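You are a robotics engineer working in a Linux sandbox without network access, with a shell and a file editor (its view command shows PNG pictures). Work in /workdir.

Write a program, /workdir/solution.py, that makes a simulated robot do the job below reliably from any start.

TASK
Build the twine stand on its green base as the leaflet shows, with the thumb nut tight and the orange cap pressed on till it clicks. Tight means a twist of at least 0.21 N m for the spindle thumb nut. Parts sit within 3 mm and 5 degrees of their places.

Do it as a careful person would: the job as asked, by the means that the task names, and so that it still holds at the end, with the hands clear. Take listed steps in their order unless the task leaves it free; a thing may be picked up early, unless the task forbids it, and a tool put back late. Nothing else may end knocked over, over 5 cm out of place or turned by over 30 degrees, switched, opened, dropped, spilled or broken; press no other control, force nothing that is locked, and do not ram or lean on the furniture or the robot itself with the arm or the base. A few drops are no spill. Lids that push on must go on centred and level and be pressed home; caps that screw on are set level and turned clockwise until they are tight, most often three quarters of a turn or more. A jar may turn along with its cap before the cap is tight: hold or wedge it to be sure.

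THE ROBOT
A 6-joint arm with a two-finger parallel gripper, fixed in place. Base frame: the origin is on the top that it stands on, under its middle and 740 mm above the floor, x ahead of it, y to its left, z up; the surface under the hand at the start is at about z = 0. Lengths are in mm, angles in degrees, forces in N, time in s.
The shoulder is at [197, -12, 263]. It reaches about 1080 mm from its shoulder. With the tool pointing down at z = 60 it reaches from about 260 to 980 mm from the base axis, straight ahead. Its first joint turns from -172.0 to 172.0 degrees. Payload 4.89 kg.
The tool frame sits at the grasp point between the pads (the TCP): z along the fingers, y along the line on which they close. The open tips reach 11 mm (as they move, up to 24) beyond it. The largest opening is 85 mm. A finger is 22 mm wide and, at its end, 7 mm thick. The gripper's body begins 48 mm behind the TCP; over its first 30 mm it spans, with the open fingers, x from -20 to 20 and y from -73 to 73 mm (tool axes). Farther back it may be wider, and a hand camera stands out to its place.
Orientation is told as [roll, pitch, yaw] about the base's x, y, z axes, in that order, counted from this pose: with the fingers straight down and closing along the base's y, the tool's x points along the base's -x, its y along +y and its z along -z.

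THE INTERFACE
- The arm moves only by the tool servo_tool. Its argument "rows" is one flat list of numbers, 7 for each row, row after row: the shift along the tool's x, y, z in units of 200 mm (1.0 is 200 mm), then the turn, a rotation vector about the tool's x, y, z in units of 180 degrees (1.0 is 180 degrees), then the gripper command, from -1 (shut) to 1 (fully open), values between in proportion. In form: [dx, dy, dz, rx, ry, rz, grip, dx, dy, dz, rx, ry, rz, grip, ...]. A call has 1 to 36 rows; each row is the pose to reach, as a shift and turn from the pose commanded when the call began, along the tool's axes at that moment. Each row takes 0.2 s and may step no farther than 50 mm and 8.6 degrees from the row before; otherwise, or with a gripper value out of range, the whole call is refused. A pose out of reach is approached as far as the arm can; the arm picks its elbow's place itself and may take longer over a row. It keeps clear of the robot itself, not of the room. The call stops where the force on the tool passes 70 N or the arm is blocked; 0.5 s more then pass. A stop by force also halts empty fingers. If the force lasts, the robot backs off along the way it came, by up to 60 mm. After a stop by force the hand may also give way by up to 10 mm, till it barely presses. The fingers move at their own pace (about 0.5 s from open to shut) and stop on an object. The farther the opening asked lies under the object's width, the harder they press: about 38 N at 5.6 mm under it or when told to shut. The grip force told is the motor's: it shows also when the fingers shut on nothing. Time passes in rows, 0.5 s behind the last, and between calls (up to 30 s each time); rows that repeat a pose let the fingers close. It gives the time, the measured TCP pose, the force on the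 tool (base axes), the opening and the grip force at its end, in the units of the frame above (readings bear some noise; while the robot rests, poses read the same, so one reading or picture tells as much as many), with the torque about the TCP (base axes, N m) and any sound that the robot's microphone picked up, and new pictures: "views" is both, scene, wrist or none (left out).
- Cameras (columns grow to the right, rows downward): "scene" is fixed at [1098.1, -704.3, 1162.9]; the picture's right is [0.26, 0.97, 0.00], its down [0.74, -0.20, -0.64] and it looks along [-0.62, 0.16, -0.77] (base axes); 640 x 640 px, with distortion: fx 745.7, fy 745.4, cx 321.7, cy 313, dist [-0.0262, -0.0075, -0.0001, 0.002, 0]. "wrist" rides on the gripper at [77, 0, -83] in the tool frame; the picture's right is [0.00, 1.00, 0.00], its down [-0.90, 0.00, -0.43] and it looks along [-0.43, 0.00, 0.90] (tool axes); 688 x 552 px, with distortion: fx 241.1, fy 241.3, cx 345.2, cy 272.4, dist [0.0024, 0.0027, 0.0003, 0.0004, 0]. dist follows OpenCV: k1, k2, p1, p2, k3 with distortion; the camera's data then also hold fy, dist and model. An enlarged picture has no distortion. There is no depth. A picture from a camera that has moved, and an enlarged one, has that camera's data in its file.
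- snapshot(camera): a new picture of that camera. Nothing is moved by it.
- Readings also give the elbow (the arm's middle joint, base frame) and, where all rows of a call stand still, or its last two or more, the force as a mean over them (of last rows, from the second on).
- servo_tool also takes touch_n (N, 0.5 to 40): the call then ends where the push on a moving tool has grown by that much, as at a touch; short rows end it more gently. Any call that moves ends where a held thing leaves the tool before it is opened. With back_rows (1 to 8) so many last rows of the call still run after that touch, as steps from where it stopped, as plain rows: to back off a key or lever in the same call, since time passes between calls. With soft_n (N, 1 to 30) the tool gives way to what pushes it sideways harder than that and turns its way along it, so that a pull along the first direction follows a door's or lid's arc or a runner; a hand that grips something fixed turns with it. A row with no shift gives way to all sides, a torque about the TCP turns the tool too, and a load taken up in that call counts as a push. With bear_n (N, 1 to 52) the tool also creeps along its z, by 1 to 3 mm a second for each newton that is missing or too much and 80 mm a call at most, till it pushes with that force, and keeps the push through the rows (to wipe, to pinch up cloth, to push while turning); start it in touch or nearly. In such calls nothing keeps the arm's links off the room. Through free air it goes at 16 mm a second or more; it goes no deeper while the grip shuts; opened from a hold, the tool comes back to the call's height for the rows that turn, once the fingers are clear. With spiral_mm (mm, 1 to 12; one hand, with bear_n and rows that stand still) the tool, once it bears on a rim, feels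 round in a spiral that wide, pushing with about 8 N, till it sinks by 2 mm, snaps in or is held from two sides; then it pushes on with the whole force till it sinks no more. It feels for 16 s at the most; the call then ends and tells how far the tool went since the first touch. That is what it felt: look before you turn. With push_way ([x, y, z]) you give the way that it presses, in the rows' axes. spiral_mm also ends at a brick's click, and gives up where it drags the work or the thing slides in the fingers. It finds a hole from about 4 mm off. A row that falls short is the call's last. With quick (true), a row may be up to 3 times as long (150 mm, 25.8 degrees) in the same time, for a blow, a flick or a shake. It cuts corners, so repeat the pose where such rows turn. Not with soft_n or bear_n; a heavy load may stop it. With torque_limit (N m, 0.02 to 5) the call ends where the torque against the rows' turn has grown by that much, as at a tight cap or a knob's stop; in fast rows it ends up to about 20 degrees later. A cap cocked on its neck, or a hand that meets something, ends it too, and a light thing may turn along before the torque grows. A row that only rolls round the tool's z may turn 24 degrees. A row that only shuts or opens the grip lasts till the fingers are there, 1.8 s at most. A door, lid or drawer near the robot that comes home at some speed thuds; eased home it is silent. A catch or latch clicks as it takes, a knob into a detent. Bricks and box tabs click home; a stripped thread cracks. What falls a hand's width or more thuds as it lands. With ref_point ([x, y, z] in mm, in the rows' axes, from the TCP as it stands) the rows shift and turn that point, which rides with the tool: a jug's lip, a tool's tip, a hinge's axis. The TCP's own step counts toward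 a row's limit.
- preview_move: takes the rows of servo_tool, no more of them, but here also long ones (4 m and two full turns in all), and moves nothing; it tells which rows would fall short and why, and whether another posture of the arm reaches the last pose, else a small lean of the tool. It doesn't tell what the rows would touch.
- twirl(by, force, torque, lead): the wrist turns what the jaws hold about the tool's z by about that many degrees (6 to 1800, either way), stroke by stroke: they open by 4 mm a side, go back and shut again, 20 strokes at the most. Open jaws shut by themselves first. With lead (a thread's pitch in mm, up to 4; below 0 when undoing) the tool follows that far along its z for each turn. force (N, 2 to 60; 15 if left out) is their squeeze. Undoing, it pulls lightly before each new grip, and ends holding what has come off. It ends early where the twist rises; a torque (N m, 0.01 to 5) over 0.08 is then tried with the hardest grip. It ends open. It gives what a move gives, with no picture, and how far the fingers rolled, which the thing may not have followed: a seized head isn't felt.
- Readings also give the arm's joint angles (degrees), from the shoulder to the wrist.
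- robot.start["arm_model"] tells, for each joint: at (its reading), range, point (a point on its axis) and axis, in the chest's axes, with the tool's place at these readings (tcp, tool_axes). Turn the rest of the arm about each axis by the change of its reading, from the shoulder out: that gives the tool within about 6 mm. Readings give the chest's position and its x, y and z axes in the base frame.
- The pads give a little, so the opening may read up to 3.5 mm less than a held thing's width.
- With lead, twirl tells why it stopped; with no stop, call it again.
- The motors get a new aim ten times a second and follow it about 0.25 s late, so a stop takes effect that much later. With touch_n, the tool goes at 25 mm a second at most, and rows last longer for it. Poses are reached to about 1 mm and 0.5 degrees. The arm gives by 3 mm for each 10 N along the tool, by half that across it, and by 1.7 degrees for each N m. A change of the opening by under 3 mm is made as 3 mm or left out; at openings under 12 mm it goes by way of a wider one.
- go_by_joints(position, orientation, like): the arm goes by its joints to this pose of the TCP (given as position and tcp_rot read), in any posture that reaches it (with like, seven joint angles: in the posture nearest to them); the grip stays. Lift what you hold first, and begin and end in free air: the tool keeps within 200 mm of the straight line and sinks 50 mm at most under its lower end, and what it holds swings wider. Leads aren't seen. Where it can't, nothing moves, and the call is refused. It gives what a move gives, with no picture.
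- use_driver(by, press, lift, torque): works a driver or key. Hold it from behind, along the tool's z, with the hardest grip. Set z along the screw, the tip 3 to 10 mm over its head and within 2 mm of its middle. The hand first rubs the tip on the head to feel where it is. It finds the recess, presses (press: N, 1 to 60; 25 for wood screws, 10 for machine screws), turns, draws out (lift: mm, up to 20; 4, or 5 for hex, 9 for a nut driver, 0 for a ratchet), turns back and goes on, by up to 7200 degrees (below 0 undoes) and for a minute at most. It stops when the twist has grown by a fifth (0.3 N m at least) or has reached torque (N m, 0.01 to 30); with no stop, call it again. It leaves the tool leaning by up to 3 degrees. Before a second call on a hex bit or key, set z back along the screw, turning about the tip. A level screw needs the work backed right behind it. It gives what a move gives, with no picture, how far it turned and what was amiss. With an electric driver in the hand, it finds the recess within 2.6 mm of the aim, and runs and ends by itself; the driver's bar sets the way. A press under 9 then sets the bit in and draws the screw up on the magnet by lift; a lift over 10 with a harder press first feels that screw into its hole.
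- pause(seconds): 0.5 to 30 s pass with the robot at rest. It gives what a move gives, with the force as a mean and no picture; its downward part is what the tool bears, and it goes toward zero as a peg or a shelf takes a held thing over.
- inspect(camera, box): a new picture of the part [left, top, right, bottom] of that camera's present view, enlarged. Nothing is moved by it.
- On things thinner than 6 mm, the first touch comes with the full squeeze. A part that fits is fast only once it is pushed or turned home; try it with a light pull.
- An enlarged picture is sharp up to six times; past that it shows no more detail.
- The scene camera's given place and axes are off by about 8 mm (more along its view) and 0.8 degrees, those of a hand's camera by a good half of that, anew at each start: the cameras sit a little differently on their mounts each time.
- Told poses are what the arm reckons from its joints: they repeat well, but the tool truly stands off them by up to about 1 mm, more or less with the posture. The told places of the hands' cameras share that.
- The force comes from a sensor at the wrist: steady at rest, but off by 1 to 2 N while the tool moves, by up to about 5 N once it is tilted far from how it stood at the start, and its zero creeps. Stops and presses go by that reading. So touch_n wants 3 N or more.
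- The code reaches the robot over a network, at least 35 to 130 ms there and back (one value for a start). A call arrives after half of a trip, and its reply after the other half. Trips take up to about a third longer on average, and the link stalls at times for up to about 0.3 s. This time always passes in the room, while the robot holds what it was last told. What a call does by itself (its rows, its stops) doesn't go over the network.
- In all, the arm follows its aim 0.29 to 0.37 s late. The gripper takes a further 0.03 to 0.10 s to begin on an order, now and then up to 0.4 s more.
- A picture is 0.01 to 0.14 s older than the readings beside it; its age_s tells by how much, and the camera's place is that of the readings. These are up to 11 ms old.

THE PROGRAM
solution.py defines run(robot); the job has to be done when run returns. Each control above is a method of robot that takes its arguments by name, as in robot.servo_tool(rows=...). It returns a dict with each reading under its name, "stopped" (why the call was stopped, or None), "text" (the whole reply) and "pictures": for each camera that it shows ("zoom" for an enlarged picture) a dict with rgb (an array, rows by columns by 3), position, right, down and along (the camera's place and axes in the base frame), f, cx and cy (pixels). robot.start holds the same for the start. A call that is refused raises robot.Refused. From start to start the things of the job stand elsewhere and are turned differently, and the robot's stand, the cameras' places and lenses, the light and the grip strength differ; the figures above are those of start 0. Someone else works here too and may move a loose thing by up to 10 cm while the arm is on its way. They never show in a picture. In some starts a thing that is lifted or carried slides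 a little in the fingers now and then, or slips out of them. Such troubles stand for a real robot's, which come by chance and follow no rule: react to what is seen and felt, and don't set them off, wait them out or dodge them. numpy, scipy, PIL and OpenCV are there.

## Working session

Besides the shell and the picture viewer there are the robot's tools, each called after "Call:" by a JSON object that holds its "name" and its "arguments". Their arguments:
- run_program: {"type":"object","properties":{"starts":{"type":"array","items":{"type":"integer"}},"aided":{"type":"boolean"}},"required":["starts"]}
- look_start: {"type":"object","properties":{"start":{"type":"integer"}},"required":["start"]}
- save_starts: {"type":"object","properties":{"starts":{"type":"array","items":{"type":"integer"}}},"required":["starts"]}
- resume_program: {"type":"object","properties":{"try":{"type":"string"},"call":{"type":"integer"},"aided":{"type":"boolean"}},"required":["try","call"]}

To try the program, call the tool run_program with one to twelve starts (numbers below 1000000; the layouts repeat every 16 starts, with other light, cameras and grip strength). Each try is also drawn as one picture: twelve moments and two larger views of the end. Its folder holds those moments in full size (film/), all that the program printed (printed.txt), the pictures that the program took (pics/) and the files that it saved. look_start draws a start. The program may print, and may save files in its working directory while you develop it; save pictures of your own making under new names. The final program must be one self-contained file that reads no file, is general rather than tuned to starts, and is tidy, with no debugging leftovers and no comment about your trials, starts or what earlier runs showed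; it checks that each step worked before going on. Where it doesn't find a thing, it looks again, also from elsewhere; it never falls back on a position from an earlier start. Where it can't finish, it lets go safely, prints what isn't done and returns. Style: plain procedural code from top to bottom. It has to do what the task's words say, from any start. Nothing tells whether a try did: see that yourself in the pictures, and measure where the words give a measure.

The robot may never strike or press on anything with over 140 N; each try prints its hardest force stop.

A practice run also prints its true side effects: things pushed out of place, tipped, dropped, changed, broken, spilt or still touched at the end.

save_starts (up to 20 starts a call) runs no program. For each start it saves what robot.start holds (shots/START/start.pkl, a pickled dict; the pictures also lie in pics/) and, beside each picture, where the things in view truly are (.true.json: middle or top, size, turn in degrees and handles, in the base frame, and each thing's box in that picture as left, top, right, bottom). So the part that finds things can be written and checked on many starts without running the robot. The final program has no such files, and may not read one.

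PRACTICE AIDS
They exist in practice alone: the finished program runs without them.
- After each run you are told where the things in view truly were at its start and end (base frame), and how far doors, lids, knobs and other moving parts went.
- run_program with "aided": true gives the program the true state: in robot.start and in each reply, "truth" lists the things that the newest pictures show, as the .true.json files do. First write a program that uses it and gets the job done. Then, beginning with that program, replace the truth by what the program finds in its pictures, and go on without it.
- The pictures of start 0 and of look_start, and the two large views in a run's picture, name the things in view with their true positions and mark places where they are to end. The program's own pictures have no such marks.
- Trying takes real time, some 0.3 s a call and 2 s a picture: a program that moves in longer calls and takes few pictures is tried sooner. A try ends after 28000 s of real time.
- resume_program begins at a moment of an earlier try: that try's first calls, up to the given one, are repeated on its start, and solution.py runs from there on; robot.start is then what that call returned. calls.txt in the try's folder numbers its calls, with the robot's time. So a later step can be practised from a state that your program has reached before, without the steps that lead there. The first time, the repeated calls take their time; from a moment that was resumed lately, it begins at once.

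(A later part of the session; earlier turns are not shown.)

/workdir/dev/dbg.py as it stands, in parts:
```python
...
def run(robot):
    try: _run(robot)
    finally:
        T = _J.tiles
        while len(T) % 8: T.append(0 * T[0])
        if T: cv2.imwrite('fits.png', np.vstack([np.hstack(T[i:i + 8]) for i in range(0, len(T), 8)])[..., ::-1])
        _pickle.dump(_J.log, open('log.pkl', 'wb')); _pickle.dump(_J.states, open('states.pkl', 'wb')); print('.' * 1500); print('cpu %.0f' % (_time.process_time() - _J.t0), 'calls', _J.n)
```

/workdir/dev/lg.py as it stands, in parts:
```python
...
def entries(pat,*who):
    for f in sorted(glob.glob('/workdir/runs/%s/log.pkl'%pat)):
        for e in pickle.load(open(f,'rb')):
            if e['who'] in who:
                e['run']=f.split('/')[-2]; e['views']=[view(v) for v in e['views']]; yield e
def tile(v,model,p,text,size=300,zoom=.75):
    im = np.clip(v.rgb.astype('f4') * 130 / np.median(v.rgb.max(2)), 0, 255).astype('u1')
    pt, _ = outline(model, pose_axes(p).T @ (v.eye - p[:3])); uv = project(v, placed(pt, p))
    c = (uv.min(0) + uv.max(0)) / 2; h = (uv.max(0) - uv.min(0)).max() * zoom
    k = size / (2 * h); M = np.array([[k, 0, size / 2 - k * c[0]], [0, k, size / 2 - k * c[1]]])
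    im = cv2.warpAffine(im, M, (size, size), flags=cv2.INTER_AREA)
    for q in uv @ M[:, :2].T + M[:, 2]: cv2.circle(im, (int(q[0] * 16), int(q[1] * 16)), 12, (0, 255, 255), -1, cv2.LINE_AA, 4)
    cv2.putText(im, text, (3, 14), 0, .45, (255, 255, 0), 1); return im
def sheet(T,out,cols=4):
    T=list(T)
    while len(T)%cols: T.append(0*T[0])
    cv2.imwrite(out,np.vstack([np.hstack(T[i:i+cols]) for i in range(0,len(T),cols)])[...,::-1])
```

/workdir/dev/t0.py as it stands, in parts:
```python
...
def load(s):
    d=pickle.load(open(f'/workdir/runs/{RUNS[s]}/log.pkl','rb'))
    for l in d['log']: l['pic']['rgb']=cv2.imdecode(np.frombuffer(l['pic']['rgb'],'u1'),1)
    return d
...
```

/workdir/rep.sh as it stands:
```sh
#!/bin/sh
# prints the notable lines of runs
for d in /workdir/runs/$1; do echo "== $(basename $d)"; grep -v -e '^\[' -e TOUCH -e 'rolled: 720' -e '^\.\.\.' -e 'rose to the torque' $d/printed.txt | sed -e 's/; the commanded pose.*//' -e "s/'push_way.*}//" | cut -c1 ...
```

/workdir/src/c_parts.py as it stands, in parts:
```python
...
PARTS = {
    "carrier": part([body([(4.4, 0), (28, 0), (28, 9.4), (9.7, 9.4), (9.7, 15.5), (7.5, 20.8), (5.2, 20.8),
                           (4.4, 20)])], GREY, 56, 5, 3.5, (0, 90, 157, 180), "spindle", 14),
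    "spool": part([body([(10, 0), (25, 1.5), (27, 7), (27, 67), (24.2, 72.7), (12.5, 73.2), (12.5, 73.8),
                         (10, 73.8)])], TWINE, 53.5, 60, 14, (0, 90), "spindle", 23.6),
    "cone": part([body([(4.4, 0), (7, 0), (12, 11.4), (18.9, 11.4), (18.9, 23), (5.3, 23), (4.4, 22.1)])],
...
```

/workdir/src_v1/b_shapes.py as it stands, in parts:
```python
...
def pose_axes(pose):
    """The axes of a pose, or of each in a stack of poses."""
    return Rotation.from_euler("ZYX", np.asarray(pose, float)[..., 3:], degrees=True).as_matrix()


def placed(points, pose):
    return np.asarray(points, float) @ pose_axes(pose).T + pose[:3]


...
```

Call:
{"name": "run_program", "arguments": {"starts": [0,7,9,10,11,12,13], "aided": true}}

```text
start 0: the program ran to its end; ended at 739 s after 391 calls; force stops 0; side effects: none; picture: runs/017_start0/film.png
truly, at the start (base frame, mm): spool carrier middle [250.0, -877.0, 11.0], turned -90.0 degrees; twine spool middle [456.0, -621.0, 37.0], turned 56.0 degrees; centring cone middle [123.0, -373.0, 12.0], turned 177.0 degrees; square guide post middle [173.0, -663.0, 61.0], turned 137.0 degrees; guide pulley middle [375.0, -493.0, 7.0], turned 119.0 degrees; drag weight middle [164.0, -530.0, 6.0], turned -128.0 degrees; spindle thumb nut middle [348.0, -333.0, 8.0], turned 30.0 degrees; post cap middle [241.0, -375.0, 9.0], turned -166.0 degrees; twine stand leaflet middle [13.0, -724.0, 133.0], turned 133.0 degrees; drilled beech block middle [136.0, -629.0, 13.0], turned 137.0 degrees; medium round battery middle [-10.0, -411.0, 25.0], turned -175.0 degrees; medium round battery middle [43.0, -358.0, 25.0], turned 160.0 degrees
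truly, at the end (base frame, mm): spool carrier middle [295.0, -560.0, 25.0], turned -101.0 degrees; twine spool middle [295.0, -561.0, 61.0], turned -5.0 degrees; centring cone middle [295.0, -561.0, 98.0], turned -136.0 degrees; square guide post middle [223.0, -489.0, 69.0], turned 135.0 degrees; guide pulley middle [223.0, -488.0, 96.0], turned 89.0 degrees; drag weight middle [223.0, -488.0, 109.0], turned 80.0 degrees; spindle thumb nut middle [295.0, -561.0, 118.0], turned -105.0 degrees; post cap middle [223.0, -489.0, 124.0], turned 148.0 degrees; drilled beech block middle [136.0, -629.0, 13.0], turned 137.0 degrees; medium round battery middle [43.0, -358.0, 25.0], turned 160.0 degrees; twine stand leaflet middle [13.0, -724.0, 133.0], turned 133.0 degrees; large round battery middle [21.0, -286.0, 31.0], turned 85.0 degrees; large round battery middle [-32.0, -339.0, 31.0], turned 110.0 degrees
check_grip cap d [ 0.95  0.31 -0.41  0.    1.77  0.  ] m 0.64 | true-est [-0.9 -0.4  2.2] tilt 0
[357 695s]   fit check_grip cap d [-0.3  -0.25  0.    0.    0.    0.  ] m 0.62 | true-est [-0.1  0.3  1.4] tilt 1
[357 695s]   fit check_grip cap d [ 0.34 -0.13 -0.63  0.   -2.97  0.  ] m 0.57 | true-est [-0.7  0.2  2. ] tilt 1
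    call 361 servo_tool {'touch_n': 5} [223.3, -488.9, 141.9] F [-1.2, -0.3, 0.6] w 21.7 | stopped in row 3: TOUCH
[362 703s]   let go cap [ 223.08 -488.69  118.09] F [-0.9 -0.1 -1. ] gf 37.9
[371 712s]   fit height_in_place cap d [-0.    0.23 -0.03  0.    0.    0.  ] m 0.72 | true-est [0.2 0.3 0. ] tilt 0
    call 374 servo_tool {'touch_n': 3} [223.8, -488.2, 158.4] F [-0.9, 0.2, 0.7] w 0.0 | stopped in row 8: TOUCH
    call 379 servo_tool {} [223.6, -489.0, 157.0] F [-0.9, 0.3, 10.3] w 0.0 | heard: snap
[390 736s]   fit height_in_place cap d [-0.14  0.02 -1.25  0.    0.    0.  ] m 0.72 | true-est [ 0.3 -0.5  0.2] tilt 0
The twine stand is built.
............................................................................................................................................................................................................................................................................................................................................................................................................................................................................................................................................................................................................................................................................................................................................................................................................................................................................................................................................................................................................................................................................................................................................................................................................................................................................................................................................................................................................................................................................................................................................................
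cpu 110 calls 391

start 7: the program ran to its end; ended at 726 s after 400 calls; force stops 0; side effects: none; picture: runs/017_start7/film.png
truly, at the start (base frame, mm): spool carrier middle [633.0, 66.0, 11.0], turned 26.0 degrees; twine spool middle [697.0, -42.0, 37.0], turned -89.0 degrees; centring cone middle [619.0, 180.0, 12.0], turned -74.0 degrees; square guide post middle [819.0, 195.0, 61.0], turned -10.0 degrees; guide pulley middle [970.0, -119.0, 7.0], turned 95.0 degrees; drag weight middle [888.0, -106.0, 6.0], turned -159.0 degrees; spindle thumb nut middle [986.0, 106.0, 8.0], turned -35.0 degrees; post cap middle [715.0, 126.0, 9.0], turned 64.0 degrees; clothes basket middle [365.0, 338.0, 43.0], turned 0.0 degrees
truly, at the end (base frame, mm): spool carrier middle [845.0, 38.0, 24.0], turned -19.0 degrees; twine spool middle [845.0, 37.0, 61.0], turned -44.0 degrees; centring cone middle [845.0, 37.0, 98.0], turned -75.0 degrees; square guide post middle [947.0, 37.0, 69.0], turned 0.0 degrees; guide pulley middle [947.0, 37.0, 96.0], turned 123.0 degrees; drag weight middle [947.0, 38.0, 109.0], turned 80.0 degrees; spindle thumb nut middle [845.0, 38.0, 118.0], turned -41.0 degrees; post cap middle [947.0, 38.0, 124.0], turned 18.0 degrees; drilled beech block middle [868.0, 186.0, 13.0], turned -10.0 degrees; medium round battery middle [1167.0, 73.0, 25.0], turned 25.0 degrees; medium round battery middle [1167.0, 148.0, 25.0], turned 50.0 degrees; twine stand leaflet middle [933.0, 357.0, 133.0], turned 3.0 degrees; large round battery middle [1233.0, 37.0, 31.0], turned -50.0 degrees; large round battery middle [1233.0, 112.0, 31.0], turned -25.0 degrees; large round battery middle [1233.0, 187.0, 31.0], turned 0.0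 degrees
s]   fit check_grip cap d [ 0.36 -0.02  0.    0.    0.    0.  ] m 0.65 | true-est [-1.4 -0.4  1.7] tilt 0
[361 677s]   fit check_grip cap d [ 0.68 -0.05 -0.51  0.    4.02  0.  ] m 0.64 | true-est [-1.8 -0.4  2.2] tilt 0
[364 681s]   fit check_grip cap d [0.64 0.02 0.   0.   0.   0.  ] m 0.69 | true-est [-1.2 -0.8  2.1] tilt 0
[364 681s]   fit check_grip cap d [ 0.66 -0.01  0.03  0.    1.68  0.  ] m 0.71 | true-est [-1.2 -0.8  2.1] tilt 0
[369 689s]   let go cap [947.78  37.92 114.77] F [ 0.2 -0.5  0.5] gf 28.3
[378 698s]   fit height_in_place cap d [-0.76  0.24  0.31  0.    0.    0.  ] m 0.68 | true-est [ 0.4 -0.2 -0.3] tilt 0
    call 381 servo_tool {'touch_n': 3} [946.3, 38.8, 157.9] F [-0.4, -0.3, 2.0] w 0.0 | stopped in row 10: TOUCH
    call 387 servo_tool {} [946.9, 38.0, 156.6] F [-0.3, -0.8, 9.6] w 0.0 | heard: snap
[399 724s]   fit height_in_place cap d [-0.46 -0.02 -0.94  0.    0.    0.  ] m 0.68 | true-est [ 0.1  0.1 -0.1] tilt 0
The twine stand is built.
..................................................................................................................................................................................................................................................................................................................................................................................................................................................................................................................................................................................................................................................................................................................................................................................................................................................................................................................................................................................................................................................................................................................................................................................................................................................................................................................................................................................................................................................................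..........................................................................................
cpu 113 calls 400

start 9: the program ran to its end; ended at 752 s after 389 calls; force stops 0; side effects: none; picture: runs/017_start9/film.png
truly, at the start (base frame, mm): spool carrier middle [858.0, -293.0, 11.0], turned 31.0 degrees; twine spool middle [876.0, -101.0, 37.0], turned 120.0 degrees; centring cone middle [760.0, -255.0, 13.0], turned -161.0 degrees; square guide post middle [628.0, -299.0, 61.0], turned -179.0 degrees; guide pulley middle [762.0, -110.0, 7.0], turned -15.0 degrees; drag weight middle [401.0, -359.0, 6.0], turned 78.0 degrees; spindle thumb nut middle [578.0, -362.0, 8.0], turned 174.0 degrees; post cap middle [899.0, -195.0, 9.0], turned -62.0 degrees; medium round battery middle [382.0, -298.0, 25.0], turned -130.0 degrees; medium round battery middle [382.0, -223.0, 25.0], turned -155.0 degrees; large round battery middle [316.0, -338.0, 31.0], turned -180.0 degrees; large round battery middle [316.0, -263.0, 31.0], turned 155.0 degrees; drilled beech block middle [578.0, -300.0, 13.0], turned -179.0 degrees; large round battery middle [316.0, -188.0, 31.0], turned 130.0 degrees; twine stand leaflet middle [665.0, -526.0, 133.0], turned -180.0 degrees; battery case lid middle [144.0, -343.0, 43.0], turned -180.0 degrees
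truly, at the end (base frame, mm): spool carrier middle [704.0, -188.0, 24.0], turned -15.0 degrees; twine spool middle [704.0, -187.0, 61.0], turned -165.0 degrees; centring cone middle [704.0, -187.0, 98.0], turned 73.0 degrees; square guide post middle [602.0, -188.0, 69.0], turned 180.0 degrees; guide pulley middle [602.0, -187.0, 96.0], turned -15.0 degrees; drag weight middle [602.0, -188.0, 109.0], turned 151.0 degrees; spindle thumb nut middle [704.0, -187.0, 118.0], turned 132.0 degrees; post cap middle [602.0, -188.0, 124.0], turned 103.0 degrees; drilled beech block middle [578.0, -299.0, 13.0], turned -178.0 degrees; medium round battery middle [382.0, -223.0, 25.0], turned -155.0 degrees; medium round battery middle [382.0, -298.0, 25.0], turned -130.0 degrees; large round battery middle [316.0, -188.0, 31.0], turned 130.0 degrees; large round battery middle [316.0, -263.0, 31.0], turned 155.0 degrees; twine stand leaflet middle [665.0, -526.0, 133.0], turned -180.0 degrees; large round battery middle [316.0, -338.0, 31.0], turned -180.0 degrees
fit check_grip cap d [-0.55 -0.51  1.45  0.   -6.73  0.  ] m 0.47 | true-est [ 1.6  0.1 -0.5] tilt 0
[355 708s]   fit check_grip cap d [0.43 0.37 0.   0.   0.   0.  ] m 0.42 | true-est [-1.9 -1.2  1.3] tilt 0
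[355 708s]   fit check_grip cap d [-1.53 -0.5   2.49  0.   -9.7   0.  ] m 0.38 | true-est [ 0.2 -0.3 -1.2] tilt 0
    call 359 servo_tool {'touch_n': 5} [602.5, -187.5, 142.1] F [-0.8, 0.8, 0.8] w 21.6 | stopped in row 2: TOUCH
[360 717s]   let go cap [ 602.34 -186.3   118.02] F [-0.7  0.6 -0.1] gf 44.5
[369 726s]   fit height_in_place cap d [ 0.17 -0.04  0.52 -0.    0.    0.  ] m 0.74 | true-est [-0.1 -0.3 -0.5] tilt 0
    call 372 servo_tool {'touch_n': 3} [602.5, -187.1, 159.0] F [-0.8, 0.9, 0.8] w 0.0 | stopped in row 9: TOUCH
    call 377 servo_tool {} [602.1, -187.2, 157.6] F [-0.7, 0.5, 10.0] w 0.0 | heard: snap
[388 750s]   fit height_in_place cap d [ 0.64 -0.02 -1.64 -0.    0.    0.  ] m 0.73 | true-est [-0.6 -1.3  0.6] tilt 0
The twine stand is built.
............................................................................................................................................................................................................................................................................................................................................................................................................................................................................................................................................................................................................................................................................................................................................................................................................................................................................................................................................................................................................................................................................................................................................................................................................................................................................................................................................................................................................................................................................................................................................................
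cpu 115 calls 389

start 10: the program ran to its end; ended at 868 s after 442 calls; force stops 0; side effects: none; picture: runs/017_start10/film.png
truly, at the start (base frame, mm): spool carrier middle [820.0, -70.0, 11.0], turned 174.0 degrees; twine spool middle [852.0, -324.0, 37.0], turned -29.0 degrees; centring cone middle [734.0, -223.0, 26.0], turned -37.0 degrees; square guide post middle [706.0, -322.0, 61.0], turned 177.0 degrees; guide pulley middle [529.0, -288.0, 7.0], turned 66.0 degrees; drag weight middle [597.0, -253.0, 6.0], turned -97.0 degrees; spindle thumb nut middle [487.0, -219.0, 8.0], turned 107.0 degrees; post cap middle [722.0, -391.0, 9.0], turned 176.0 degrees
truly, at the end (base frame, mm): spool carrier middle [705.0, -188.0, 25.0], turned 138.0 degrees; twine spool middle [705.0, -188.0, 61.0], turned -120.0 degrees; centring cone middle [705.0, -188.0, 98.0], turned -115.0 degrees; square guide post middle [603.0, -188.0, 69.0], turned 180.0 degrees; guide pulley middle [603.0, -188.0, 96.0], turned 53.0 degrees; drag weight middle [603.0, -188.0, 109.0], turned -115.0 degrees; spindle thumb nut middle [705.0, -188.0, 118.0], turned 88.0 degrees; post cap middle [603.0, -188.0, 124.0], turned 175.0 degrees; drilled beech block middle [656.0, -320.0, 13.0], turned 177.0 degrees; medium round battery middle [383.0, -223.0, 25.0], turned -155.0 degrees; medium round battery middle [383.0, -298.0, 25.0], turned -130.0 degrees; large round battery middle [317.0, -188.0, 31.0], turned 130.0 degrees; large round battery middle [317.0, -263.0, 31.0], turned 155.0 degrees; twine stand leaflet middle [665.0, -527.0, 133.0], turned 180.0 degrees; large round battery middle [317.0, -338.0, 31.0], turned -180.0 degrees
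 check_grip cap d [ 1.24 -0.18 -1.18  0.   -6.8   0.  ] m 0.61 | true-est [-0.9 -0.4  1.8] tilt 0
[408 822s]   fit check_grip cap d [-0.13  0.07  0.    0.    0.    0.  ] m 0.60 | true-est [-0.4 -0.2  0.5] tilt 0
[408 822s]   fit check_grip cap d [ 0.35  0.2  -0.8   0.   -7.91  0.  ] m 0.60 | true-est [-0.7 -0.3  1.3] tilt 0
    call 412 servo_tool {'touch_n': 5} [602.0, -187.7, 143.0] F [1.3, 1.1, 0.5] w 21.6 | stopped in row 2: TOUCH
[413 831s]   let go cap [ 602.91 -188.12  118.94] F [ 0.9  0.8 -0.5] gf 29.8
[422 841s]   fit height_in_place cap d [ 0.12 -0.07  0.04  0.    0.    0.  ] m 0.76 | true-est [ 0.4 -0.3 -0. ] tilt 0
    call 425 servo_tool {'touch_n': 3} [603.3, -187.7, 158.3] F [1.1, 0.6, 0.3] w 0.0 | stopped in row 10: TOUCH
    call 430 servo_tool {} [603.3, -187.7, 157.0] F [0.7, 0.6, 8.8] w 0.0 | heard: snap
[441 866s]   fit height_in_place cap d [ 0.02 -0.05 -0.94  0.    0.    0.  ] m 0.75 | true-est [ 0.5 -0.4 -0.1] tilt 0
The twine stand is built.
...........................................................................................................................................................................................................................................................................................................................................................................................................................................................................................................................................................................................................................................................................................................................................................................................................................................................................................................................................................................................................................................................................................................................................................................................................................................................................................................................................................................................................................................................................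.................................................................................
cpu 126 calls 442

start 11: the program ran to its end; ended at 1031 s after 415 calls; force stops 0; side effects: none; picture: runs/017_start11/film.png
truly, at the start (base frame, mm): spool carrier middle [901.0, -322.0, 11.0], turned -62.0 degrees; twine spool middle [593.0, -98.0, 37.0], turned -17.0 degrees; centring cone middle [969.0, -28.0, 13.0], turned -36.0 degrees; square guide post middle [855.0, -67.0, 61.0], turned -3.0 degrees; guide pulley middle [685.0, -355.0, 7.0], turned 92.0 degrees; drag weight middle [746.0, -102.0, 6.0], turned 32.0 degrees; spindle thumb nut middle [923.0, -145.0, 8.0], turned 80.0 degrees; post cap middle [634.0, -351.0, 9.0], turned -83.0 degrees; clothes basket middle [315.0, 88.0, 43.0], turned 0.0 degrees; folded red t-shirt middle [184.0, -265.0, 50.0], turned 0.0 degrees
truly, at the end (base frame, mm): spool carrier middle [795.0, -212.0, 24.0], turned 16.0 degrees; twine spool middle [794.0, -212.0, 61.0], turned 58.0 degrees; centring cone middle [794.0, -212.0, 98.0], turned -152.0 degrees; square guide post middle [897.0, -212.0, 69.0], turned 0.0 degrees; guide pulley middle [897.0, -212.0, 96.0], turned 91.0 degrees; drag weight middle [897.0, -212.0, 109.0], turned -29.0 degrees; spindle thumb nut middle [795.0, -212.0, 118.0], turned 38.0 degrees; post cap middle [897.0, -212.0, 124.0], turned -143.0 degrees; drilled beech block middle [905.0, -69.0, 13.0], turned -3.0 degrees; medium round battery middle [1117.0, -177.0, 25.0], turned 25.0 degrees; medium round battery middle [1117.0, -102.0, 25.0], turned 50.0 degrees; large round battery middle [1183.0, -212.0, 31.0], turned -50.0 degrees; twine stand leaflet middle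 [854.0, 114.0, 133.0], turned 1.0 degrees; large round battery middle [1183.0, -62.0, 31.0], turned 0.0 degrees
it check_grip cap d [ 0.42 -0.    0.    0.    0.    0.  ] m 0.72 | true-est [-0.2  0.4  1.8] tilt 0
[376 978s]   fit check_grip cap d [ 0.4   0.   -0.07  0.   -0.42  0.  ] m 0.72 | true-est [-0.1  0.4  1.9] tilt 0
[379 983s]   fit check_grip cap d [ 0.69 -0.19  0.    0.    0.    0.  ] m 0.73 | true-est [-1.4  0.7  1.5] tilt 0
[379 983s]   fit check_grip cap d [ 1.15 -0.24 -0.54  0.    4.22  0.  ] m 0.75 | true-est [-1.9  0.8  2.1] tilt 0
[384 991s]   let go cap [ 896.39 -212.08  115.66] F [-0.9  0.7 -0.1] gf 23.4
[393 1001s]   fit height_in_place cap d [ 0.05 -0.51 -0.3  -0.    0.    0.  ] m 0.70 | true-est [1.  0.5 0.3] tilt 0
    call 396 servo_tool {'touch_n': 3} [896.1, -212.3, 158.4] F [-1.0, 0.7, 1.0] w 0.0 | stopped in row 9: TOUCH
    call 402 servo_tool {} [897.2, -212.7, 156.8] F [-1.4, 1.1, 9.5] w 0.0 | heard: snap
[414 1029s]   fit height_in_place cap d [ 0.7  -0.41 -1.21 -0.    0.    0.  ] m 0.70 | true-est [0.3 0.4 0.2] tilt 0
The twine stand is built.
..........................................................................................................................................................................................................................................................................................................................................................................................................................................................................................................................................................................................................................................................................................................................................................................................................................................................................................................................................................................................................................................................................................................................................................................................................................................................................................................................................................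..................................................................................................................................................................................................
cpu 110 calls 415

start 12: the program ran to its end; ended at 777 s after 411 calls; force stops 0; side effects: none; picture: runs/017_start12/film.png
truly, at the start (base frame, mm): spool carrier middle [859.0, -352.0, 11.0], turned -165.0 degrees; twine spool middle [730.0, -52.0, 37.0], turned 96.0 degrees; centring cone middle [452.0, -66.0, 13.0], turned 8.0 degrees; square guide post middle [736.0, -336.0, 61.0], turned 161.0 degrees; guide pulley middle [544.0, -63.0, 7.0], turned -39.0 degrees; drag weight middle [468.0, -212.0, 6.0], turned 174.0 degrees; spindle thumb nut middle [424.0, -42.0, 8.0], turned 125.0 degrees; post cap middle [855.0, -236.0, 9.0], turned 135.0 degrees; large round battery middle [317.0, -188.0, 31.0], turned 130.0 degrees; medium round battery middle [383.0, -223.0, 25.0], turned -155.0 degrees; large round battery middle [317.0, -263.0, 31.0], turned 155.0 degrees; medium round battery middle [383.0, -298.0, 25.0], turned -130.0 degrees; large round battery middle [317.0, -338.0, 31.0], turned -180.0 degrees; battery case middle [145.0, -188.0, 17.0], turned -180.0 degrees
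truly, at the end (base frame, mm): spool carrier middle [705.0, -188.0, 24.0], turned 179.0 degrees; twine spool middle [705.0, -188.0, 61.0], turned 36.0 degrees; centring cone middle [705.0, -188.0, 98.0], turned 30.0 degrees; square guide post middle [603.0, -188.0, 69.0], turned -180.0 degrees; guide pulley middle [603.0, -188.0, 96.0], turned -55.0 degrees; drag weight middle [603.0, -188.0, 109.0], turned -176.0 degrees; spindle thumb nut middle [705.0, -188.0, 118.0], turned 97.0 degrees; post cap middle [603.0, -188.0, 124.0], turned -105.0 degrees; drilled beech block middle [688.0, -319.0, 13.0], turned 161.0 degrees; medium round battery middle [383.0, -223.0, 25.0], turned -155.0 degrees; large round battery middle [317.0, -188.0, 31.0], turned 130.0 degrees; large round battery middle [317.0, -263.0, 31.0], turned 155.0 degrees; twine stand leaflet middle [716.0, -520.0, 133.0], turned -179.0 degrees
ck_grip cap d [ 1.2   0.26 -0.82  0.    1.92  0.  ] m 0.62 | true-est [-2.  -1.1  2.1] tilt 0
[377 733s]   fit check_grip cap d [ 0.23 -0.37  0.    0.    0.    0.  ] m 0.64 | true-est [-1.5  0.4  1.5] tilt 1
[377 733s]   fit check_grip cap d [ 0.86 -0.39 -0.69  0.    2.14  0.  ] m 0.65 | true-est [-2.2  0.4  2.2] tilt 1
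    call 381 servo_tool {'touch_n': 5} [603.2, -188.3, 141.7] F [0.0, -0.5, 2.6] w 21.4 | stopped in row 3: TOUCH
[382 741s]   let go cap [ 605.03 -187.96  118.17] F [ 0.2 -1.2  0.4] gf 35.6
[391 750s]   fit height_in_place cap d [ 0.    0.34 -0.01  0.    0.    0.  ] m 0.72 | true-est [-1.   0.1  0. ] tilt 0
    call 394 servo_tool {'touch_n': 3} [605.3, -188.3, 158.8] F [0.3, -0.8, 2.1] w 0.0 | stopped in row 10: TOUCH
    call 399 servo_tool {} [605.2, -189.0, 157.4] F [0.9, -1.1, 10.8] w 0.0 | heard: snap
[410 775s]   fit height_in_place cap d [-0.33 -0.24 -1.25  0.    0.    0.  ] m 0.73 | true-est [-0.7  0.7  0.2] tilt 0
The twine stand is built.
............................................................................................................................................................................................................................................................................................................................................................................................................................................................................................................................................................................................................................................................................................................................................................................................................................................................................................................................................................................................................................................................................................................................................................................................................................................................................................................................................................................................................................................................................................................................................................
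cpu 119 calls 411

start 13: the program ran to its end; ended at 844 s after 439 calls; force stops 0; side effects: none; picture: runs/017_start13/film.png
truly, at the start (base frame, mm): spool carrier middle [851.0, -309.0, 11.0], turned 37.0 degrees; twine spool middle [814.0, -100.0, 37.0], turned 176.0 degrees; centring cone middle [671.0, -190.0, 26.0], turned 80.0 degrees; square guide post middle [621.0, -318.0, 61.0], turned 161.0 degrees; guide pulley middle [478.0, -183.0, 7.0], turned 125.0 degrees; drag weight middle [599.0, -59.0, 6.0], turned -125.0 degrees; spindle thumb nut middle [466.0, -414.0, 8.0], turned -146.0 degrees; post cap middle [921.0, -274.0, 9.0], turned 172.0 degrees; large round battery middle [317.0, -338.0, 31.0], turned -180.0 degrees; medium round battery middle [383.0, -298.0, 25.0], turned -130.0 degrees; large round battery middle [317.0, -263.0, 31.0], turned 155.0 degrees; medium round battery middle [383.0, -223.0, 25.0], turned -155.0 degrees; large round battery middle [317.0, -188.0, 31.0], turned 130.0 degrees; battery case lid middle [145.0, -343.0, 43.0], turned 180.0 degrees; battery leaflet middle [145.0, -527.0, 133.0], turned 180.0 degrees; drilled beech block middle [573.0, -301.0, 13.0], turned 161.0 degrees
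truly, at the end (base frame, mm): spool carrier middle [705.0, -188.0, 25.0], turned 80.0 degrees; twine spool middle [704.0, -188.0, 61.0], turned 116.0 degrees; centring cone middle [705.0, -188.0, 98.0], turned 50.0 degrees; square guide post middle [603.0, -188.0, 69.0], turned 180.0 degrees; guide pulley middle [603.0, -188.0, 96.0], turned -128.0 degrees; drag weight middle [603.0, -188.0, 109.0], turned -48.0 degrees; spindle thumb nut middle [705.0, -188.0, 118.0], turned 129.0 degrees; post cap middle [603.0, -188.0, 124.0], turned 100.0 degrees; drilled beech block middle [573.0, -301.0, 13.0], turned 161.0 degrees; medium round battery middle [383.0, -223.0, 25.0], turned -155.0 degrees; medium round battery middle [383.0, -298.0, 25.0], turned -130.0 degrees; large round battery middle [317.0, -188.0, 31.0], turned 130.0 degrees; large round battery middle [317.0, -263.0, 31.0], turned 155.0 degrees; twine stand leaflet middle [745.0, -512.0, 133.0], turned -178.0 degrees; large round battery middle [317.0, -338.0, 31.0], turned -180.0 degrees
   fit check_grip cap d [ 1.27  0.17 -0.9   0.    2.11  0.  ] m 0.65 | true-est [-1.2  0.5  2. ] tilt 0
[405 798s]   fit check_grip cap d [0.09 0.4  0.   0.   0.   0.  ] m 0.62 | true-est [-0.8  0.2  1.2] tilt 0
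[405 798s]   fit check_grip cap d [ 0.36  0.58 -0.23  0.    2.61  0.  ] m 0.61 | true-est [-1.1  0.   1.4] tilt 0
    call 409 servo_tool {'touch_n': 5} [603.5, -187.3, 142.0] F [0.3, 0.0, -0.1] w 21.6 | stopped in row 2: TOUCH
[410 807s]   let go cap [ 603.63 -187.65  118.4 ] F [-0.2 -0.2 -1.4] gf 33.9
[419 817s]   fit height_in_place cap d [ 0.18 -0.1  -0.02 -0.    0.    0.  ] m 0.74 | true-est [-0.1 -0.2  0. ] tilt 0
    call 422 servo_tool {'touch_n': 3} [604.0, -188.0, 158.1] F [0.0, 0.4, 0.1] w 0.0 | stopped in row 9: TOUCH
    call 427 servo_tool {} [603.8, -188.0, 156.9] F [0.2, 0.3, 8.2] w 0.0 | heard: snap
[438 842s]   fit height_in_place cap d [ 0.36 -0.47 -1.11 -0.    0.    0.  ] m 0.74 | true-est [-0.3  0.2  0.1] tilt 0
The twine stand is built.
............................................................................................................................................................................................................................................................................................................................................................................................................................................................................................................................................................................................................................................................................................................................................................................................................................................................................................................................................................................................................................................................................................................................................................................................................................................................................................................................................................................................................................................................................................................................................................
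cpu 125 calls 439
```

```bash
cd /workdir && sed -i "s/'\.' \* 1500/'.' * 2600/" dev/dbg.py && ./rep.sh '017_*' 200 14; cat > dev/u3.py <<'E'
exec(open('/workdir/dev/lg.py').read())
R={}
for e in entries('017_*','check_grip'):
    t=e['truth']
    if not t: continue
    it=PARTS[e['name']]; c=(np.array(t['centre'])-e['hand'][:3])@pose_axes(e['hand'])
    R.setdefault(e['name'],[]).append(np.r_[c-placed(it.middle,e['pose']),c-placed(it.middle,e['out'][0]),t['tilt']-abs(e['hand'][4]+e['pose'][4]),e['out'][1]])
for n,a in R.items():
    a=np.array(a); print(n,len(a),'mean',a.mean(0),'\n      sd',a.std(0),'\n      max',np.abs(a).max(0),'min m %.2f'%a[:,-1].min())
R={}
for e in entries('017_*','rest'):
    t=e['truth']
    if t: R.setdefault(e['name'],[]).append(np.r_[np.array(t['centre'])-placed(PARTS[e['name']].middle,e['out'][0]),e['out'][1]])
for n,a in R.items():
    a=np.array(a); print('rest',n,len(a),'mean',a.mean(0),'sd',a.std(0),'min m %.2f'%a[:,-1].min())
E
python3 dev/u3.py
```

```text
== 017_start0
    preview would fall short: row 8, 9 (row 8: the arm would meet the robot's body; short by 10.0 mm and 0.0 degrees; no c
    preview would fall short: row 8, 9 (row 8: the arm would meet the robot's body; short by 35.0 mm and 2.0 degrees; no c
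    call 379 servo_tool {} [223.6, -489.0, 157.0] F [-0.9, 0.3, 10.3] w 0.0 | heard: snap
The twine stand is built.
cpu 110 calls 391
== 017_start10
    preview would fall short: row 25, 26 (row 25: joint 6 at its end (1 is at the shoulder); short by 1.0 mm and 26.0 degr
the carrier has to be turned over first
    call 430 servo_tool {} [603.3, -187.7, 157.0] F [0.7, 0.6, 8.8] w 0.0 | heard: snap
The twine stand is built.
cpu 126 calls 442
== 017_start11
    preview would fall short: row 24, 25, 26, 27, 28, 29, 30, 31, 32, 33, 34 (row 24: joint 6 at its end (1 is at the shou
    preview would fall short: row 24, 25, 26, 27, 28, 29, 30, 31 (row 24: joint 6 at its end (1 is at the shoulder); short
    call 216 twirl {'by': 720, 'lead': 1.25, 'torque': 0.3} [794.2, -211.7, 139.1] F [0.1, 0.7, 0.2] w 44.5 | fingers rolled: 500.0; strokes: 8
the nut is not tight yet
    call 235 twirl {'by': 720, 'lead': 1.25, 'torque': 0.3} [795.6, -212.3, 140.4] F [-0.1, 0.6, 0.5] w 44.5 | fingers rolled: 690.0; strokes: 8
    call 345 servo_tool {'bear_n': 5, 'spiral_mm': 4,  [896.6, -214.2, 128.3] F [-1.2, 1.2, 0.4] w 29.1 | the tool went since the first touch: [1.5, -4.1, -20.9]; stopped in row 2: it sank and bears a
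    call 402 servo_tool {} [897.2, -212.7, 156.8] F [-1.4, 1.1, 9.5] w 0.0 | heard: snap
The twine stand is built.
cpu 110 calls 415
== 017_start12
    call 248 servo_tool {'bear_n': 5, 'spiral_mm': 4,  [604.2, -188.7, 90.6] F [0.0, -0.7, 2.1] w 11.9 | the tool went since the first touch: [-0.1, 0.2, -19.9]; stopped in row 2: it sank and bears ag
    call 315 servo_tool {} [468.0, -211.8, 60.2] F [0.4, -0.6, 0.3] w 0.0 | stopped in row 6: the held thing left the tool
the weight slipped out of the fingers
    call 399 servo_tool {} [605.2, -189.0, 157.4] F [0.9, -1.1, 10.8] w 0.0 | heard: snap
The twine stand is built.
cpu 119 calls 411
== 017_start13
    call 106 servo_tool {} [752.1, -226.7, 175.4] F [-0.2, -0.3, -0.1] w 0.0 | heard: thud; stopped in row 9: the held thing left the tool
the carrier slipped out of the fingers
    call 297 servo_tool {'bear_n': 5, 'spiral_mm': 4,  [601.0, -188.1, 90.8] F [8.8, 1.9, 2.2] w 12.0 | the tool went since the first touch: [-1.4, 0.4, 0.0]
    call 427 servo_tool {} [603.8, -188.0, 156.9] F [0.2, 0.3, 8.2] w 0.0 | heard: snap
The twine stand is built.
cpu 125 calls 439
== 017_start7
    call 88 servo_tool {} [844.3, 37.9, 142.4] F [-0.2, -0.3, -0.5] w 67.9 | heard: thud
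the nut is not in its place
    preview would fall short: row 8, 9, 10, 11, 12, 13, 14, 15, 16, 17, 18, 19, 20, 21, 22 (row 8: joint 3 at its end (1 i
    preview would fall short: row 8, 9, 10, 11, 12, 13, 14, 15, 16, 17, 18, 19, 20, 21, 22, 27, 28, 29, 30 (row 8: joint 3
    call 387 servo_tool {} [946.9, 38.0, 156.6] F [-0.3, -0.8, 9.6] w 0.0 | heard: snap
The twine stand is built.
cpu 113 calls 400
== 017_start9
    call 377 servo_tool {} [602.1, -187.2, 157.6] F [-0.7, 0.5, 10.0] w 0.0 | heard: snap
The twine stand is built.
cpu 115 calls 389
carrier 16 mean [ -1.23   0.02   1.1   -1.45  -0.02   1.1  -11.32   0.57] 
      sd [ 1.74  0.54  1.63  1.52  0.61  1.63 43.58  0.05] 
      max [  7.62   0.89   6.62   6.68   1.21   6.62 180.1    0.63] min m 0.42
spool 14 mean [ 0.1  -0.03  0.01  0.23 -0.06  0.01  0.13  0.49] 
      sd [0.83 0.42 0.37 0.73 0.5  0.37 0.48 0.02] 
      max [1.87 1.12 0.65 1.77 0.83 0.65 0.9  0.53] min m 0.44
cone 14 mean [-0.58 -0.1   0.55 -0.59 -0.1   0.55  0.52  0.56] 
      sd [0.74 0.58 0.72 0.6  0.69 0.72 0.87 0.03] 
      max [2.78 1.3  2.44 2.14 1.4  2.44 1.9  0.59] min m 0.49
nut 14 mean [-0.2  -0.17  0.08 -0.24 -0.18  0.08  1.04  0.55] 
      sd [0.66 0.41 0.29 0.58 0.36 0.29 0.61 0.04] 
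      max [1.35 0.84 0.56 1.16 0.69 0.56 2.   0.6 ] min m 0.44
post 14 mean [-0.41 -0.14 -0.07 -0.44 -0.16 -0.07  0.12  0.67] 
      sd [0.37 0.58 0.42 0.62 0.54 0.42 0.45 0.04] 
      max [1.2  1.4  1.09 1.52 1.42 1.1  0.82 0.74] min m 0.62
pulley 14 mean [-0.28 -0.1   0.4  -0.49 -0.12  0.4  -0.04  0.53] 
      sd [0.58 0.48 0.8  0.6  0.49 0.8  0.38 0.05] 
      max [1.21 0.94 1.58 1.41 0.91 1.58 0.9  0.63] min m 0.44
weight 14 mean [-0.78  0.04  1.27 -1.12  0.03  1.27 -0.05  0.52] 
      sd [0.62 0.34 0.96 0.65 0.42 0.96 0.3  0.03] 
      max [2.16 0.58 3.04 2.26 1.05 3.04 1.   0.56] min m 0.47
cap 14 mean [-0.43 -0.12  1.35 -0.82 -0.13  1.35 -0.05  0.63] 
      sd [0.65 0.5  0.46 0.63 0.6  0.46 0.37 0.08] 
      max [1.49 0.79 2.13 1.92 1.16 2.13 0.8  0.73] min m 0.42
rest carrier 9 mean [ 0.28 -0.24  2.12  0.6 ] sd [0.62 0.48 3.04 0.03] min m 0.56
rest spool 7 mean [-0.02 -0.26  0.    0.48] sd [0.53 0.65 0.39 0.02] min m 0.44
rest cone 9 mean [ 0.03 -0.03  0.45  0.65] sd [0.37 0.52 0.66 0.04] min m 0.59
rest nut 7 mean [ 0.09 -0.23  0.09  0.6 ] sd [0.73 0.58 0.35 0.05] min m 0.54
rest post 7 mean [ 0.37 -0.03  0.03  0.58] sd [0.31 0.49 0.38 0.02] min m 0.57
rest pulley 7 mean [-0.12 -0.29  0.26  0.73] sd [0.55 0.5  0.85 0.02] min m 0.70
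rest weight 8 mean [-0.04  0.04  1.9   0.63] sd [0.39 0.5  0.67 0.02] min m 0.59
rest cap 7 mean [-0.05 -0.21  1.11  0.67] sd [0.5  0.59 0.38 0.01] min m 0.67
```

```bash
cd /workdir && g() { awk -v a="$2" -v b="$3" '{ if (match($0,/^\[[0-9]+/)) n=substr($0,2,RLENGTH-1)+0; else if ($1=="call") n=$2+0 } n>=a && n<=b' runs/$1/printed.txt | cut -c1-${4:-210}; echo; }; g 017_start10 85 135; g 017_start11 205 245; g 017_start11 325 347 330;  g 017_start13 283 308; g 017_start12 236 250;  g 017_start7 65 90; g 017_start7 170 215
```

```text
[97 166s]   resting carrier [818.88 -69.74   5.83   0.   180.     0.  ] m 0.63 | true-est [ 1.1 -0.3 10.6] tilt 0
[97 166s]   grasp carrier 120 (np.float64(124.12206770161528), array([ 811.19,  -69.74,   23.42, -180.  ,   45.  ,    0.  ]), array([  7.  ,   0.  , -17.87,   0.  , 135.  ,   0.  ]), 72)
[100 178s]   fit pick_up carrier d [ 1.07 -0.78  0.    0.    0.    0.  ] m 0.61 | true-est [ 0.1  0.5 10.6] tilt 0
[105 186s]   fit check_grip carrier d [-0.93  0.06 -0.    0.    0.    0.  ] m 0.42 | true-est [-6.7 -0.1  6.6] tilt 0
[105 186s]   fit check_grip carrier d [ 1.   -0.04 -1.83  0.    4.61  0.  ] m 0.67 | true-est [-8.3  0.   8.7] tilt 0
the carrier has to be turned over first
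[109 198s]   let go carrier [ 880.26 -180.45   28.44] F [1.1 0.  3.2] gf 29.8
[111 201s] TRY carrier
[123 215s]   resting carrier [ 870.95 -183.95   27.85   89.87   90.      0.  ] m 0.67 | true-est [ 1.  -0.5  0.2] tilt 90
[123 215s]   grasp carrier 102 (np.float64(45.00000000000001), array([ 870.98, -170.43,   37.31,   89.87,   55.  ,   -0.  ]), array([  0. ,   0. , -16.5,   0. ,  35. ,   0. ]), 72)
[126 225s]   fit pick_up carrier d [ 0.39 -0.54  0.   -0.    0.    0.  ] m 0.58 | true-est [0.6 0.1 0.2] tilt 90
[131 233s]   fit check_grip carrier d [0.29 0.13 0.   0.   0.   0.  ] m 0.60 | true-est [-0.4  0.3  0.7] tilt 90
[131 233s]   fit check_grip carrier d [ 2.   -0.01 -2.3   0.    4.03  0.  ] m 0.43 | true-est [-2.4  0.5  2.8] tilt 90
[134 238s]   fit check_grip carrier d [ 0.23 -0.52  0.    0.    0.    0.  ] m 0.58 | true-est [-0.3  0.4 -0.5] tilt 0
[134 238s]   fit check_grip carrier d [-0.13 -0.44  1.07  0.    8.63  0.  ] m 0.45 | true-est [-0.5  0.3 -2.1] tilt 0

[208 331s]   fit height_in_place nut d [ 0.23 -0.36 -0.04 -0.    0.    0.  ] m 0.45 | true-est [0.3 0.7 0. ] tilt 0
    call 212 twirl {'by': 720, 'lead': 1.25, 'torque': 0.3} [795.4, -212.2, 145.6] F [-1.1, 1.0, -0.4] w 45.1 | fingers rolled: 720.0; strokes: 6
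    call 213 twirl {'by': 720, 'lead': 1.25, 'torque': 0.3} [794.8, -211.8, 142.8] F [-0.7, 1.1, -0.3] w 45.1 | fingers rolled: 720.0; strokes: 6
    call 214 twirl {'by': 720, 'lead': 1.25, 'torque': 0.3} [794.6, -211.3, 140.3] F [-1.0, 1.1, -0.2] w 44.8 | fingers rolled: 720.0; strokes: 6
    call 215 twirl {'by': 720, 'lead': 1.25, 'torque': 0.3} [795.1, -211.6, 139.9] F [-1.3, 1.1, -0.4] w 44.5 | fingers rolled: 720.0; strokes: 9
    call 216 twirl {'by': 720, 'lead': 1.25, 'torque': 0.3} [794.2, -211.7, 139.1] F [0.1, 0.7, 0.2] w 44.5 | fingers rolled: 500.0; strokes: 8
[224 643s]   fit height_in_place nut d [ 0.1  -0.02 -6.75 -0.    0.    0.  ] m 0.54 | true-est [ 0.4  0.3 -0.2] tilt 0
the nut is not tight yet
[225 645s] TRY nut
[231 651s]   fit height_in_place nut d [-0.    0.28 -6.03 -0.    0.    0.  ] m 0.53 | true-est [ 0.5  0.  -1. ] tilt 0
    call 235 twirl {'by': 720, 'lead': 1.25, 'torque': 0.3} [795.6, -212.3, 140.4] F [-0.1, 0.6, 0.5] w 44.5 | fingers rolled: 690.0; strokes: 8
    call 236 twirl {'by': 720, 'lead': 1.25, 'torque': 0.3} [794.4, -211.8, 139.5] F [-1.3, 0.9, -0.4] w 44.5 | fingers rolled: 209.0; strokes: 5; stopped: the twist at the wrist rose to the torque asked for
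[244 774s]   fit height_in_place nut d [ 0.32 -0.61 -7.26 -0.    0.    0.  ] m 0.49 | true-est [0.2 0.9 0.3] tilt 0
[244 774s] TRY post

[330 899s]   resting weight [ 745.4  -102.3     3.44    0.      0.      0.  ] m 0.59 | true-est [0.6 0.3 2.7] tilt 0
[330 899s]   grasp weight 396 (np.float64(6.191059421952129), array([ 745.4 , -102.3 ,   25.08,    0.  ,    0.  ,    0.  ]), array([ -0.  ,   0.  , -21.64,   0.  ,   0.  ,   0.  ]), 45.6)
[333 907s]   fit pick_up weight d [1.13 0.28 0.   0.   0.   0.  ] m 0.58 | true-est [-0.5  0.   2.7] tilt 0
[338 914s]   fit check_grip weight d [ 1.65 -0.14 -0.    0.    0.    0.  ] m 0.49 | true-est [-1.8  0.7  2.2] tilt 0
[338 914s]   fit check_grip weight d [ 1.25 -0.12  0.07  0.   -3.79  0.  ] m 0.49 | true-est [-1.4  0.7  2.1] tilt 0
[341 919s]   fit check_grip weight d [ 0.09 -0.42 -0.    0.    0.    0.  ] m 0.50 | true-est [-2.3  0.3  2.4] tilt 0
[341 919s]   fit check_grip weight d [-2.12 -0.29  2.77  0.   -1.68  0.  ] m 0.57 | true-est [-0.   0.2 -0.4] tilt 0
    call 344 servo_tool {'touch_n': 5} [895.0, -210.1, 149.1] F [-1.3, 1.3, 0.4] w 29.1 | stopped in row 10: TOUCH
    call 345 servo_tool {'bear_n': 5, 'spiral_mm': 4, 'push_way': [0.0, 0.0017453283658983088, 0.9999984769132877]} [896.6, -214.2, 128.3] F [-1.2, 1.2, 0.4] w 29.1 | the tool went since the first touch: [1.5, -4.1, -20.9]; stopped in row 2: it sank and bears again, or is held from two sides; the commanded pose is now the measur
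[347 941s]   let go weight [ 897.56 -215.61  102.53] F [-1.   1.3 -0.7] gf 23.6

[285 612s]   fit pick_up post d [ 0.04 -0.18  0.    0.    0.   -0.  ] m 0.60 | true-est [ 0.6  0.  -0.3] tilt 0
[290 620s]   fit check_grip post d [0.15 0.37 0.   0.   0.01 0.  ] m 0.74 | true-est [-0.4 -0.4 -0.1] tilt 1
[290 620s]   fit check_grip post d [ 2.45  0.2  -1.18  0.    0.01  0.  ] m 0.65 | true-est [-2.7 -0.3  1. ] tilt 1
[293 623s]   fit check_grip post d [-0.24 -0.07  0.    0.   -0.13  0.  ] m 0.72 | true-est [-0.1  0.1  0.2] tilt 0
[293 623s]   fit check_grip post d [-0.56 -0.09  0.67  0.   -0.58  0.  ] m 0.71 | true-est [ 0.1  0.1 -0.5] tilt 0
    call 296 servo_tool {'touch_n': 5} [602.5, -188.9, 110.8] F [-1.4, 1.0, -0.7] w 12.0 | stopped in row 7: TOUCH
    call 297 servo_tool {'bear_n': 5, 'spiral_mm': 4, 'push_way': [-0.0017453283658983088, -0.0017453257076118663, 0.9999969538288953]} [601.0, -188.1, 90.8] F [8.8, 1.9, 2.2] w 12.0 | the tool went since the f
    call 298 servo_tool {'touch_n': 5} [600.9, -188.1, 90.9] F [0.8, 0.5, 0.0] w 12.0 | stopped in row 2: TOUCH
[299 650s]   let go post [ 601.65 -187.6    16.75] F [ 0.4  0.8 -1.7] gf 35.0
[308 660s]   fit height_in_place post d [ 0.21 -0.02 -0.19 -0.   -0.35 -0.44] m 0.61 | true-est [-0.3  0.1  0.2] tilt 0
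[308 660s] TRY pulley

[236 534s]   fit pick_up post d [ 0.3  -0.37  0.    0.   -0.    0.  ] m 0.60 | true-est [-0.2  0.7 -0.3] tilt 0
[241 540s]   fit check_grip post d [ 0.22 -0.31  0.    0.   -0.2   0.  ] m 0.74 | true-est [-1.2  0.3 -0.2] tilt 0
[241 540s]   fit check_grip post d [ 1.82 -0.28  0.33  0.   -1.3   0.  ] m 0.61 | true-est [-2.9  0.2 -0.5] tilt 0
[244 544s]   fit check_grip post d [-0.23  0.32  0.    0.   -0.07  0.  ] m 0.72 | true-est [-0.2 -0.   0.2] tilt 0
[244 544s]   fit check_grip post d [ 0.65  0.28 -2.89  0.    5.73  0.  ] m 0.66 | true-est [-0.2  0.   3.1] tilt 0
    call 247 servo_tool {'touch_n': 5} [604.4, -188.9, 110.6] F [-0.7, 0.2, 2.1] w 11.9 | stopped in row 7: TOUCH
    call 248 servo_tool {'bear_n': 5, 'spiral_mm': 4, 'push_way': [-0.003490651415223732, -0.0017453177327606355, 0.9999923845803572]} [604.2, -188.7, 90.6] F [0.0, -0.7, 2.1] w 11.9 | the tool went since the f
    call 249 servo_tool {'touch_n': 5} [604.2, -188.7, 90.6] F [0.1, -0.7, 2.1] w 11.9 | stopped in row 2: TOUCH
[250 557s]   let go post [ 603.95 -188.53   16.86] F [-0.3 -0.6  0. ] gf 35.7

[71 107s]   resting carrier [633.1   65.98   3.29   0.     0.     0.  ] m 0.57 | true-est [-0.1  0.   2.3] tilt 0
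[71 107s]   grasp carrier 396 (np.float64(5.125945075161808), array([633.1 ,  65.98,  21.5 ,   0.  ,   0.  ,   0.  ]), array([ -0.  ,   0.  , -18.21,   0.  ,   0.  ,   0.  ]), 72)
[74 123s]   fit pick_up carrier d [0.62 1.2  0.   0.   0.   0.  ] m 0.56 | true-est [-0.7 -1.2  2.3] tilt 0
[79 130s]   fit check_grip carrier d [ 1.22 -0.23  0.    0.    0.    0.  ] m 0.51 | true-est [-2.3 -0.3  1.9] tilt 0
[79 130s]   fit check_grip carrier d [ 1.9   0.33 -1.28  0.    0.17  0.  ] m 0.37 | true-est [-3.  -0.9  3.2] tilt 0
[82 134s]   fit check_grip carrier d [0.37 0.38 0.   0.   0.   0.  ] m 0.49 | true-est [-2.5 -1.1  2.2] tilt 0
[82 134s]   fit check_grip carrier d [ 0.54  0.24 -0.47  0.    0.25  0.  ] m 0.45 | true-est [-2.7 -1.   2.7] tilt 0
    call 85 servo_tool {'touch_n': 5} [844.6, 37.8, 144.1] F [0.2, -0.6, 0.0] w 55.7 | stopped in row 10: TOUCH
    call 86 servo_tool {'touch_n': 5} [844.6, 38.0, 139.2] F [0.7, -1.1, -0.8] w 55.7 | stopped in row 5: TOUCH
[87 144s]   let go carrier [846.16  38.05 118.9 ] F [ 4.7  0.1 -2.5] gf 27.3
    call 88 servo_tool {} [844.3, 37.9, 142.4] F [-0.2, -0.3, -0.5] w 67.9 | heard: thud

[181 277s]   resting nut [985.65 106.65   9.92   0.     0.     0.  ] m 0.54 | true-est [ 0.4 -0.7  0.1] tilt 0
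[181 277s]   grasp nut 214 (np.float64(7.999999999999991), array([ 983.41,  105.36,   28.34, -150.  ,    8.  ,    0.  ]), array([  0. ,   0. , -18.6,   0. ,  -8. ,   0. ]), 45.3)
[184 282s]   fit pick_up nut d [ 0.2  -0.89  0.    0.    0.    0.  ] m 0.58 | true-est [0.1 0.2 0.1] tilt 0
[189 289s]   fit check_grip nut d [0.55 0.59 0.   0.   0.   0.  ] m 0.54 | true-est [-0.6 -0.3 -0. ] tilt 2
[189 289s]   fit check_grip nut d [ 0.27  0.73  0.8   0.   -0.35  0.  ] m 0.53 | true-est [-0.3 -0.4 -0.8] tilt 2
[192 293s]   fit check_grip nut d [-0.16 -0.37  0.    0.    0.    0.  ] m 0.56 | true-est [-0.9 -0.2  0.1] tilt 1
[192 293s]   fit check_grip nut d [ 0.06 -0.07  0.08  0.   -1.46  0.  ] m 0.50 | true-est [-1.2 -0.5  0. ] tilt 1
    call 196 servo_tool {'touch_n': 5} [846.8, 36.1, 145.2] F [-0.7, -1.3, 1.0] w 30.0 | stopped in row 4: TOUCH
[197 302s]   let go nut [845.45  37.73 120.46] F [-1.3 -0.3 -0.2] gf 27.8
[206 311s]   fit height_in_place nut d [-0.14 -0.12 -0.6   0.    0.    0.  ] m 0.36 | true-est [0.  0.1 0.6] tilt 0
the nut is not in its place
[207 312s] TRY nut
[213 318s]   fit height_in_place nut d [-0.36 -0.45 -0.12  0.    0.    0.  ] m 0.37 | true-est [0.2 0.4 0.1] tilt 0
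```

```bash
cd /workdir && cat > dev/u4.py <<'E'
exec(open('/workdir/dev/lg.py').read())
T=[]
for pat,who,name,k in ('017_start7','height_in_place','nut',1),('017_start9','check_grip','cap',1),('017_start11','rest','weight',1),('017_start7','rest','carrier',1),('017_start7','height_in_place','carrier',1),('017_start11','check_grip','weight',1):
    for e in [e for e in entries(pat,who) if e['name']==name][:2 if who=='check_grip' else 1]:
        for v in e['views']: T+=[tile(v,PARTS[name].model,e['out'][0],'%s %s %.2f'%(pat[4:],who,e['out'][1]),320)]
sheet(T,'pics/s.png',4)
E
python3 dev/u4.py; python3 - <<'E'
import json,glob
for f in sorted(glob.glob('/workdir/shots/3/pics/*true.json'))[:1]:
    for t in json.load(open(f))['things']: print(t['name'],t['size'],t['foot_top_z'])
E
```

```text
spool carrier [56.0, 56.0, 21.0] [0.0, 21.0]
twine spool [54.0, 54.0, 74.0] [0.0, 74.0]
centring cone [38.0, 38.0, 23.0] [0.0, 23.0]
square guide post [12.0, 12.0, 110.0] [6.0, 116.0]
guide pulley [34.0, 34.0, 14.0] [0.0, 14.0]
drag weight [30.0, 30.0, 11.0] [0.0, 11.0]
spindle thumb nut [30.0, 30.0, 16.0] [0.0, 16.0]
post cap [22.0, 22.0, 18.0] [0.0, 18.0]
large round battery [33.0, 33.0, 61.0] [0.0, 61.0]
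medium round battery [26.0, 26.0, 50.0] [0.0, 50.0]
large round battery [33.0, 33.0, 61.0] [0.0, 61.0]
battery leaflet [420.0, 193.0, 265.0] [0.0, 265.0]
medium round battery [26.0, 26.0, 50.0] [0.0, 50.0]
battery case lid [241.0, 121.0, 85.0] [0.0, 85.0]
large round battery [33.0, 33.0, 61.0] [0.0, 61.0]
twine stand leaflet [420.0, 193.0, 265.0] [0.0, 265.0]
```

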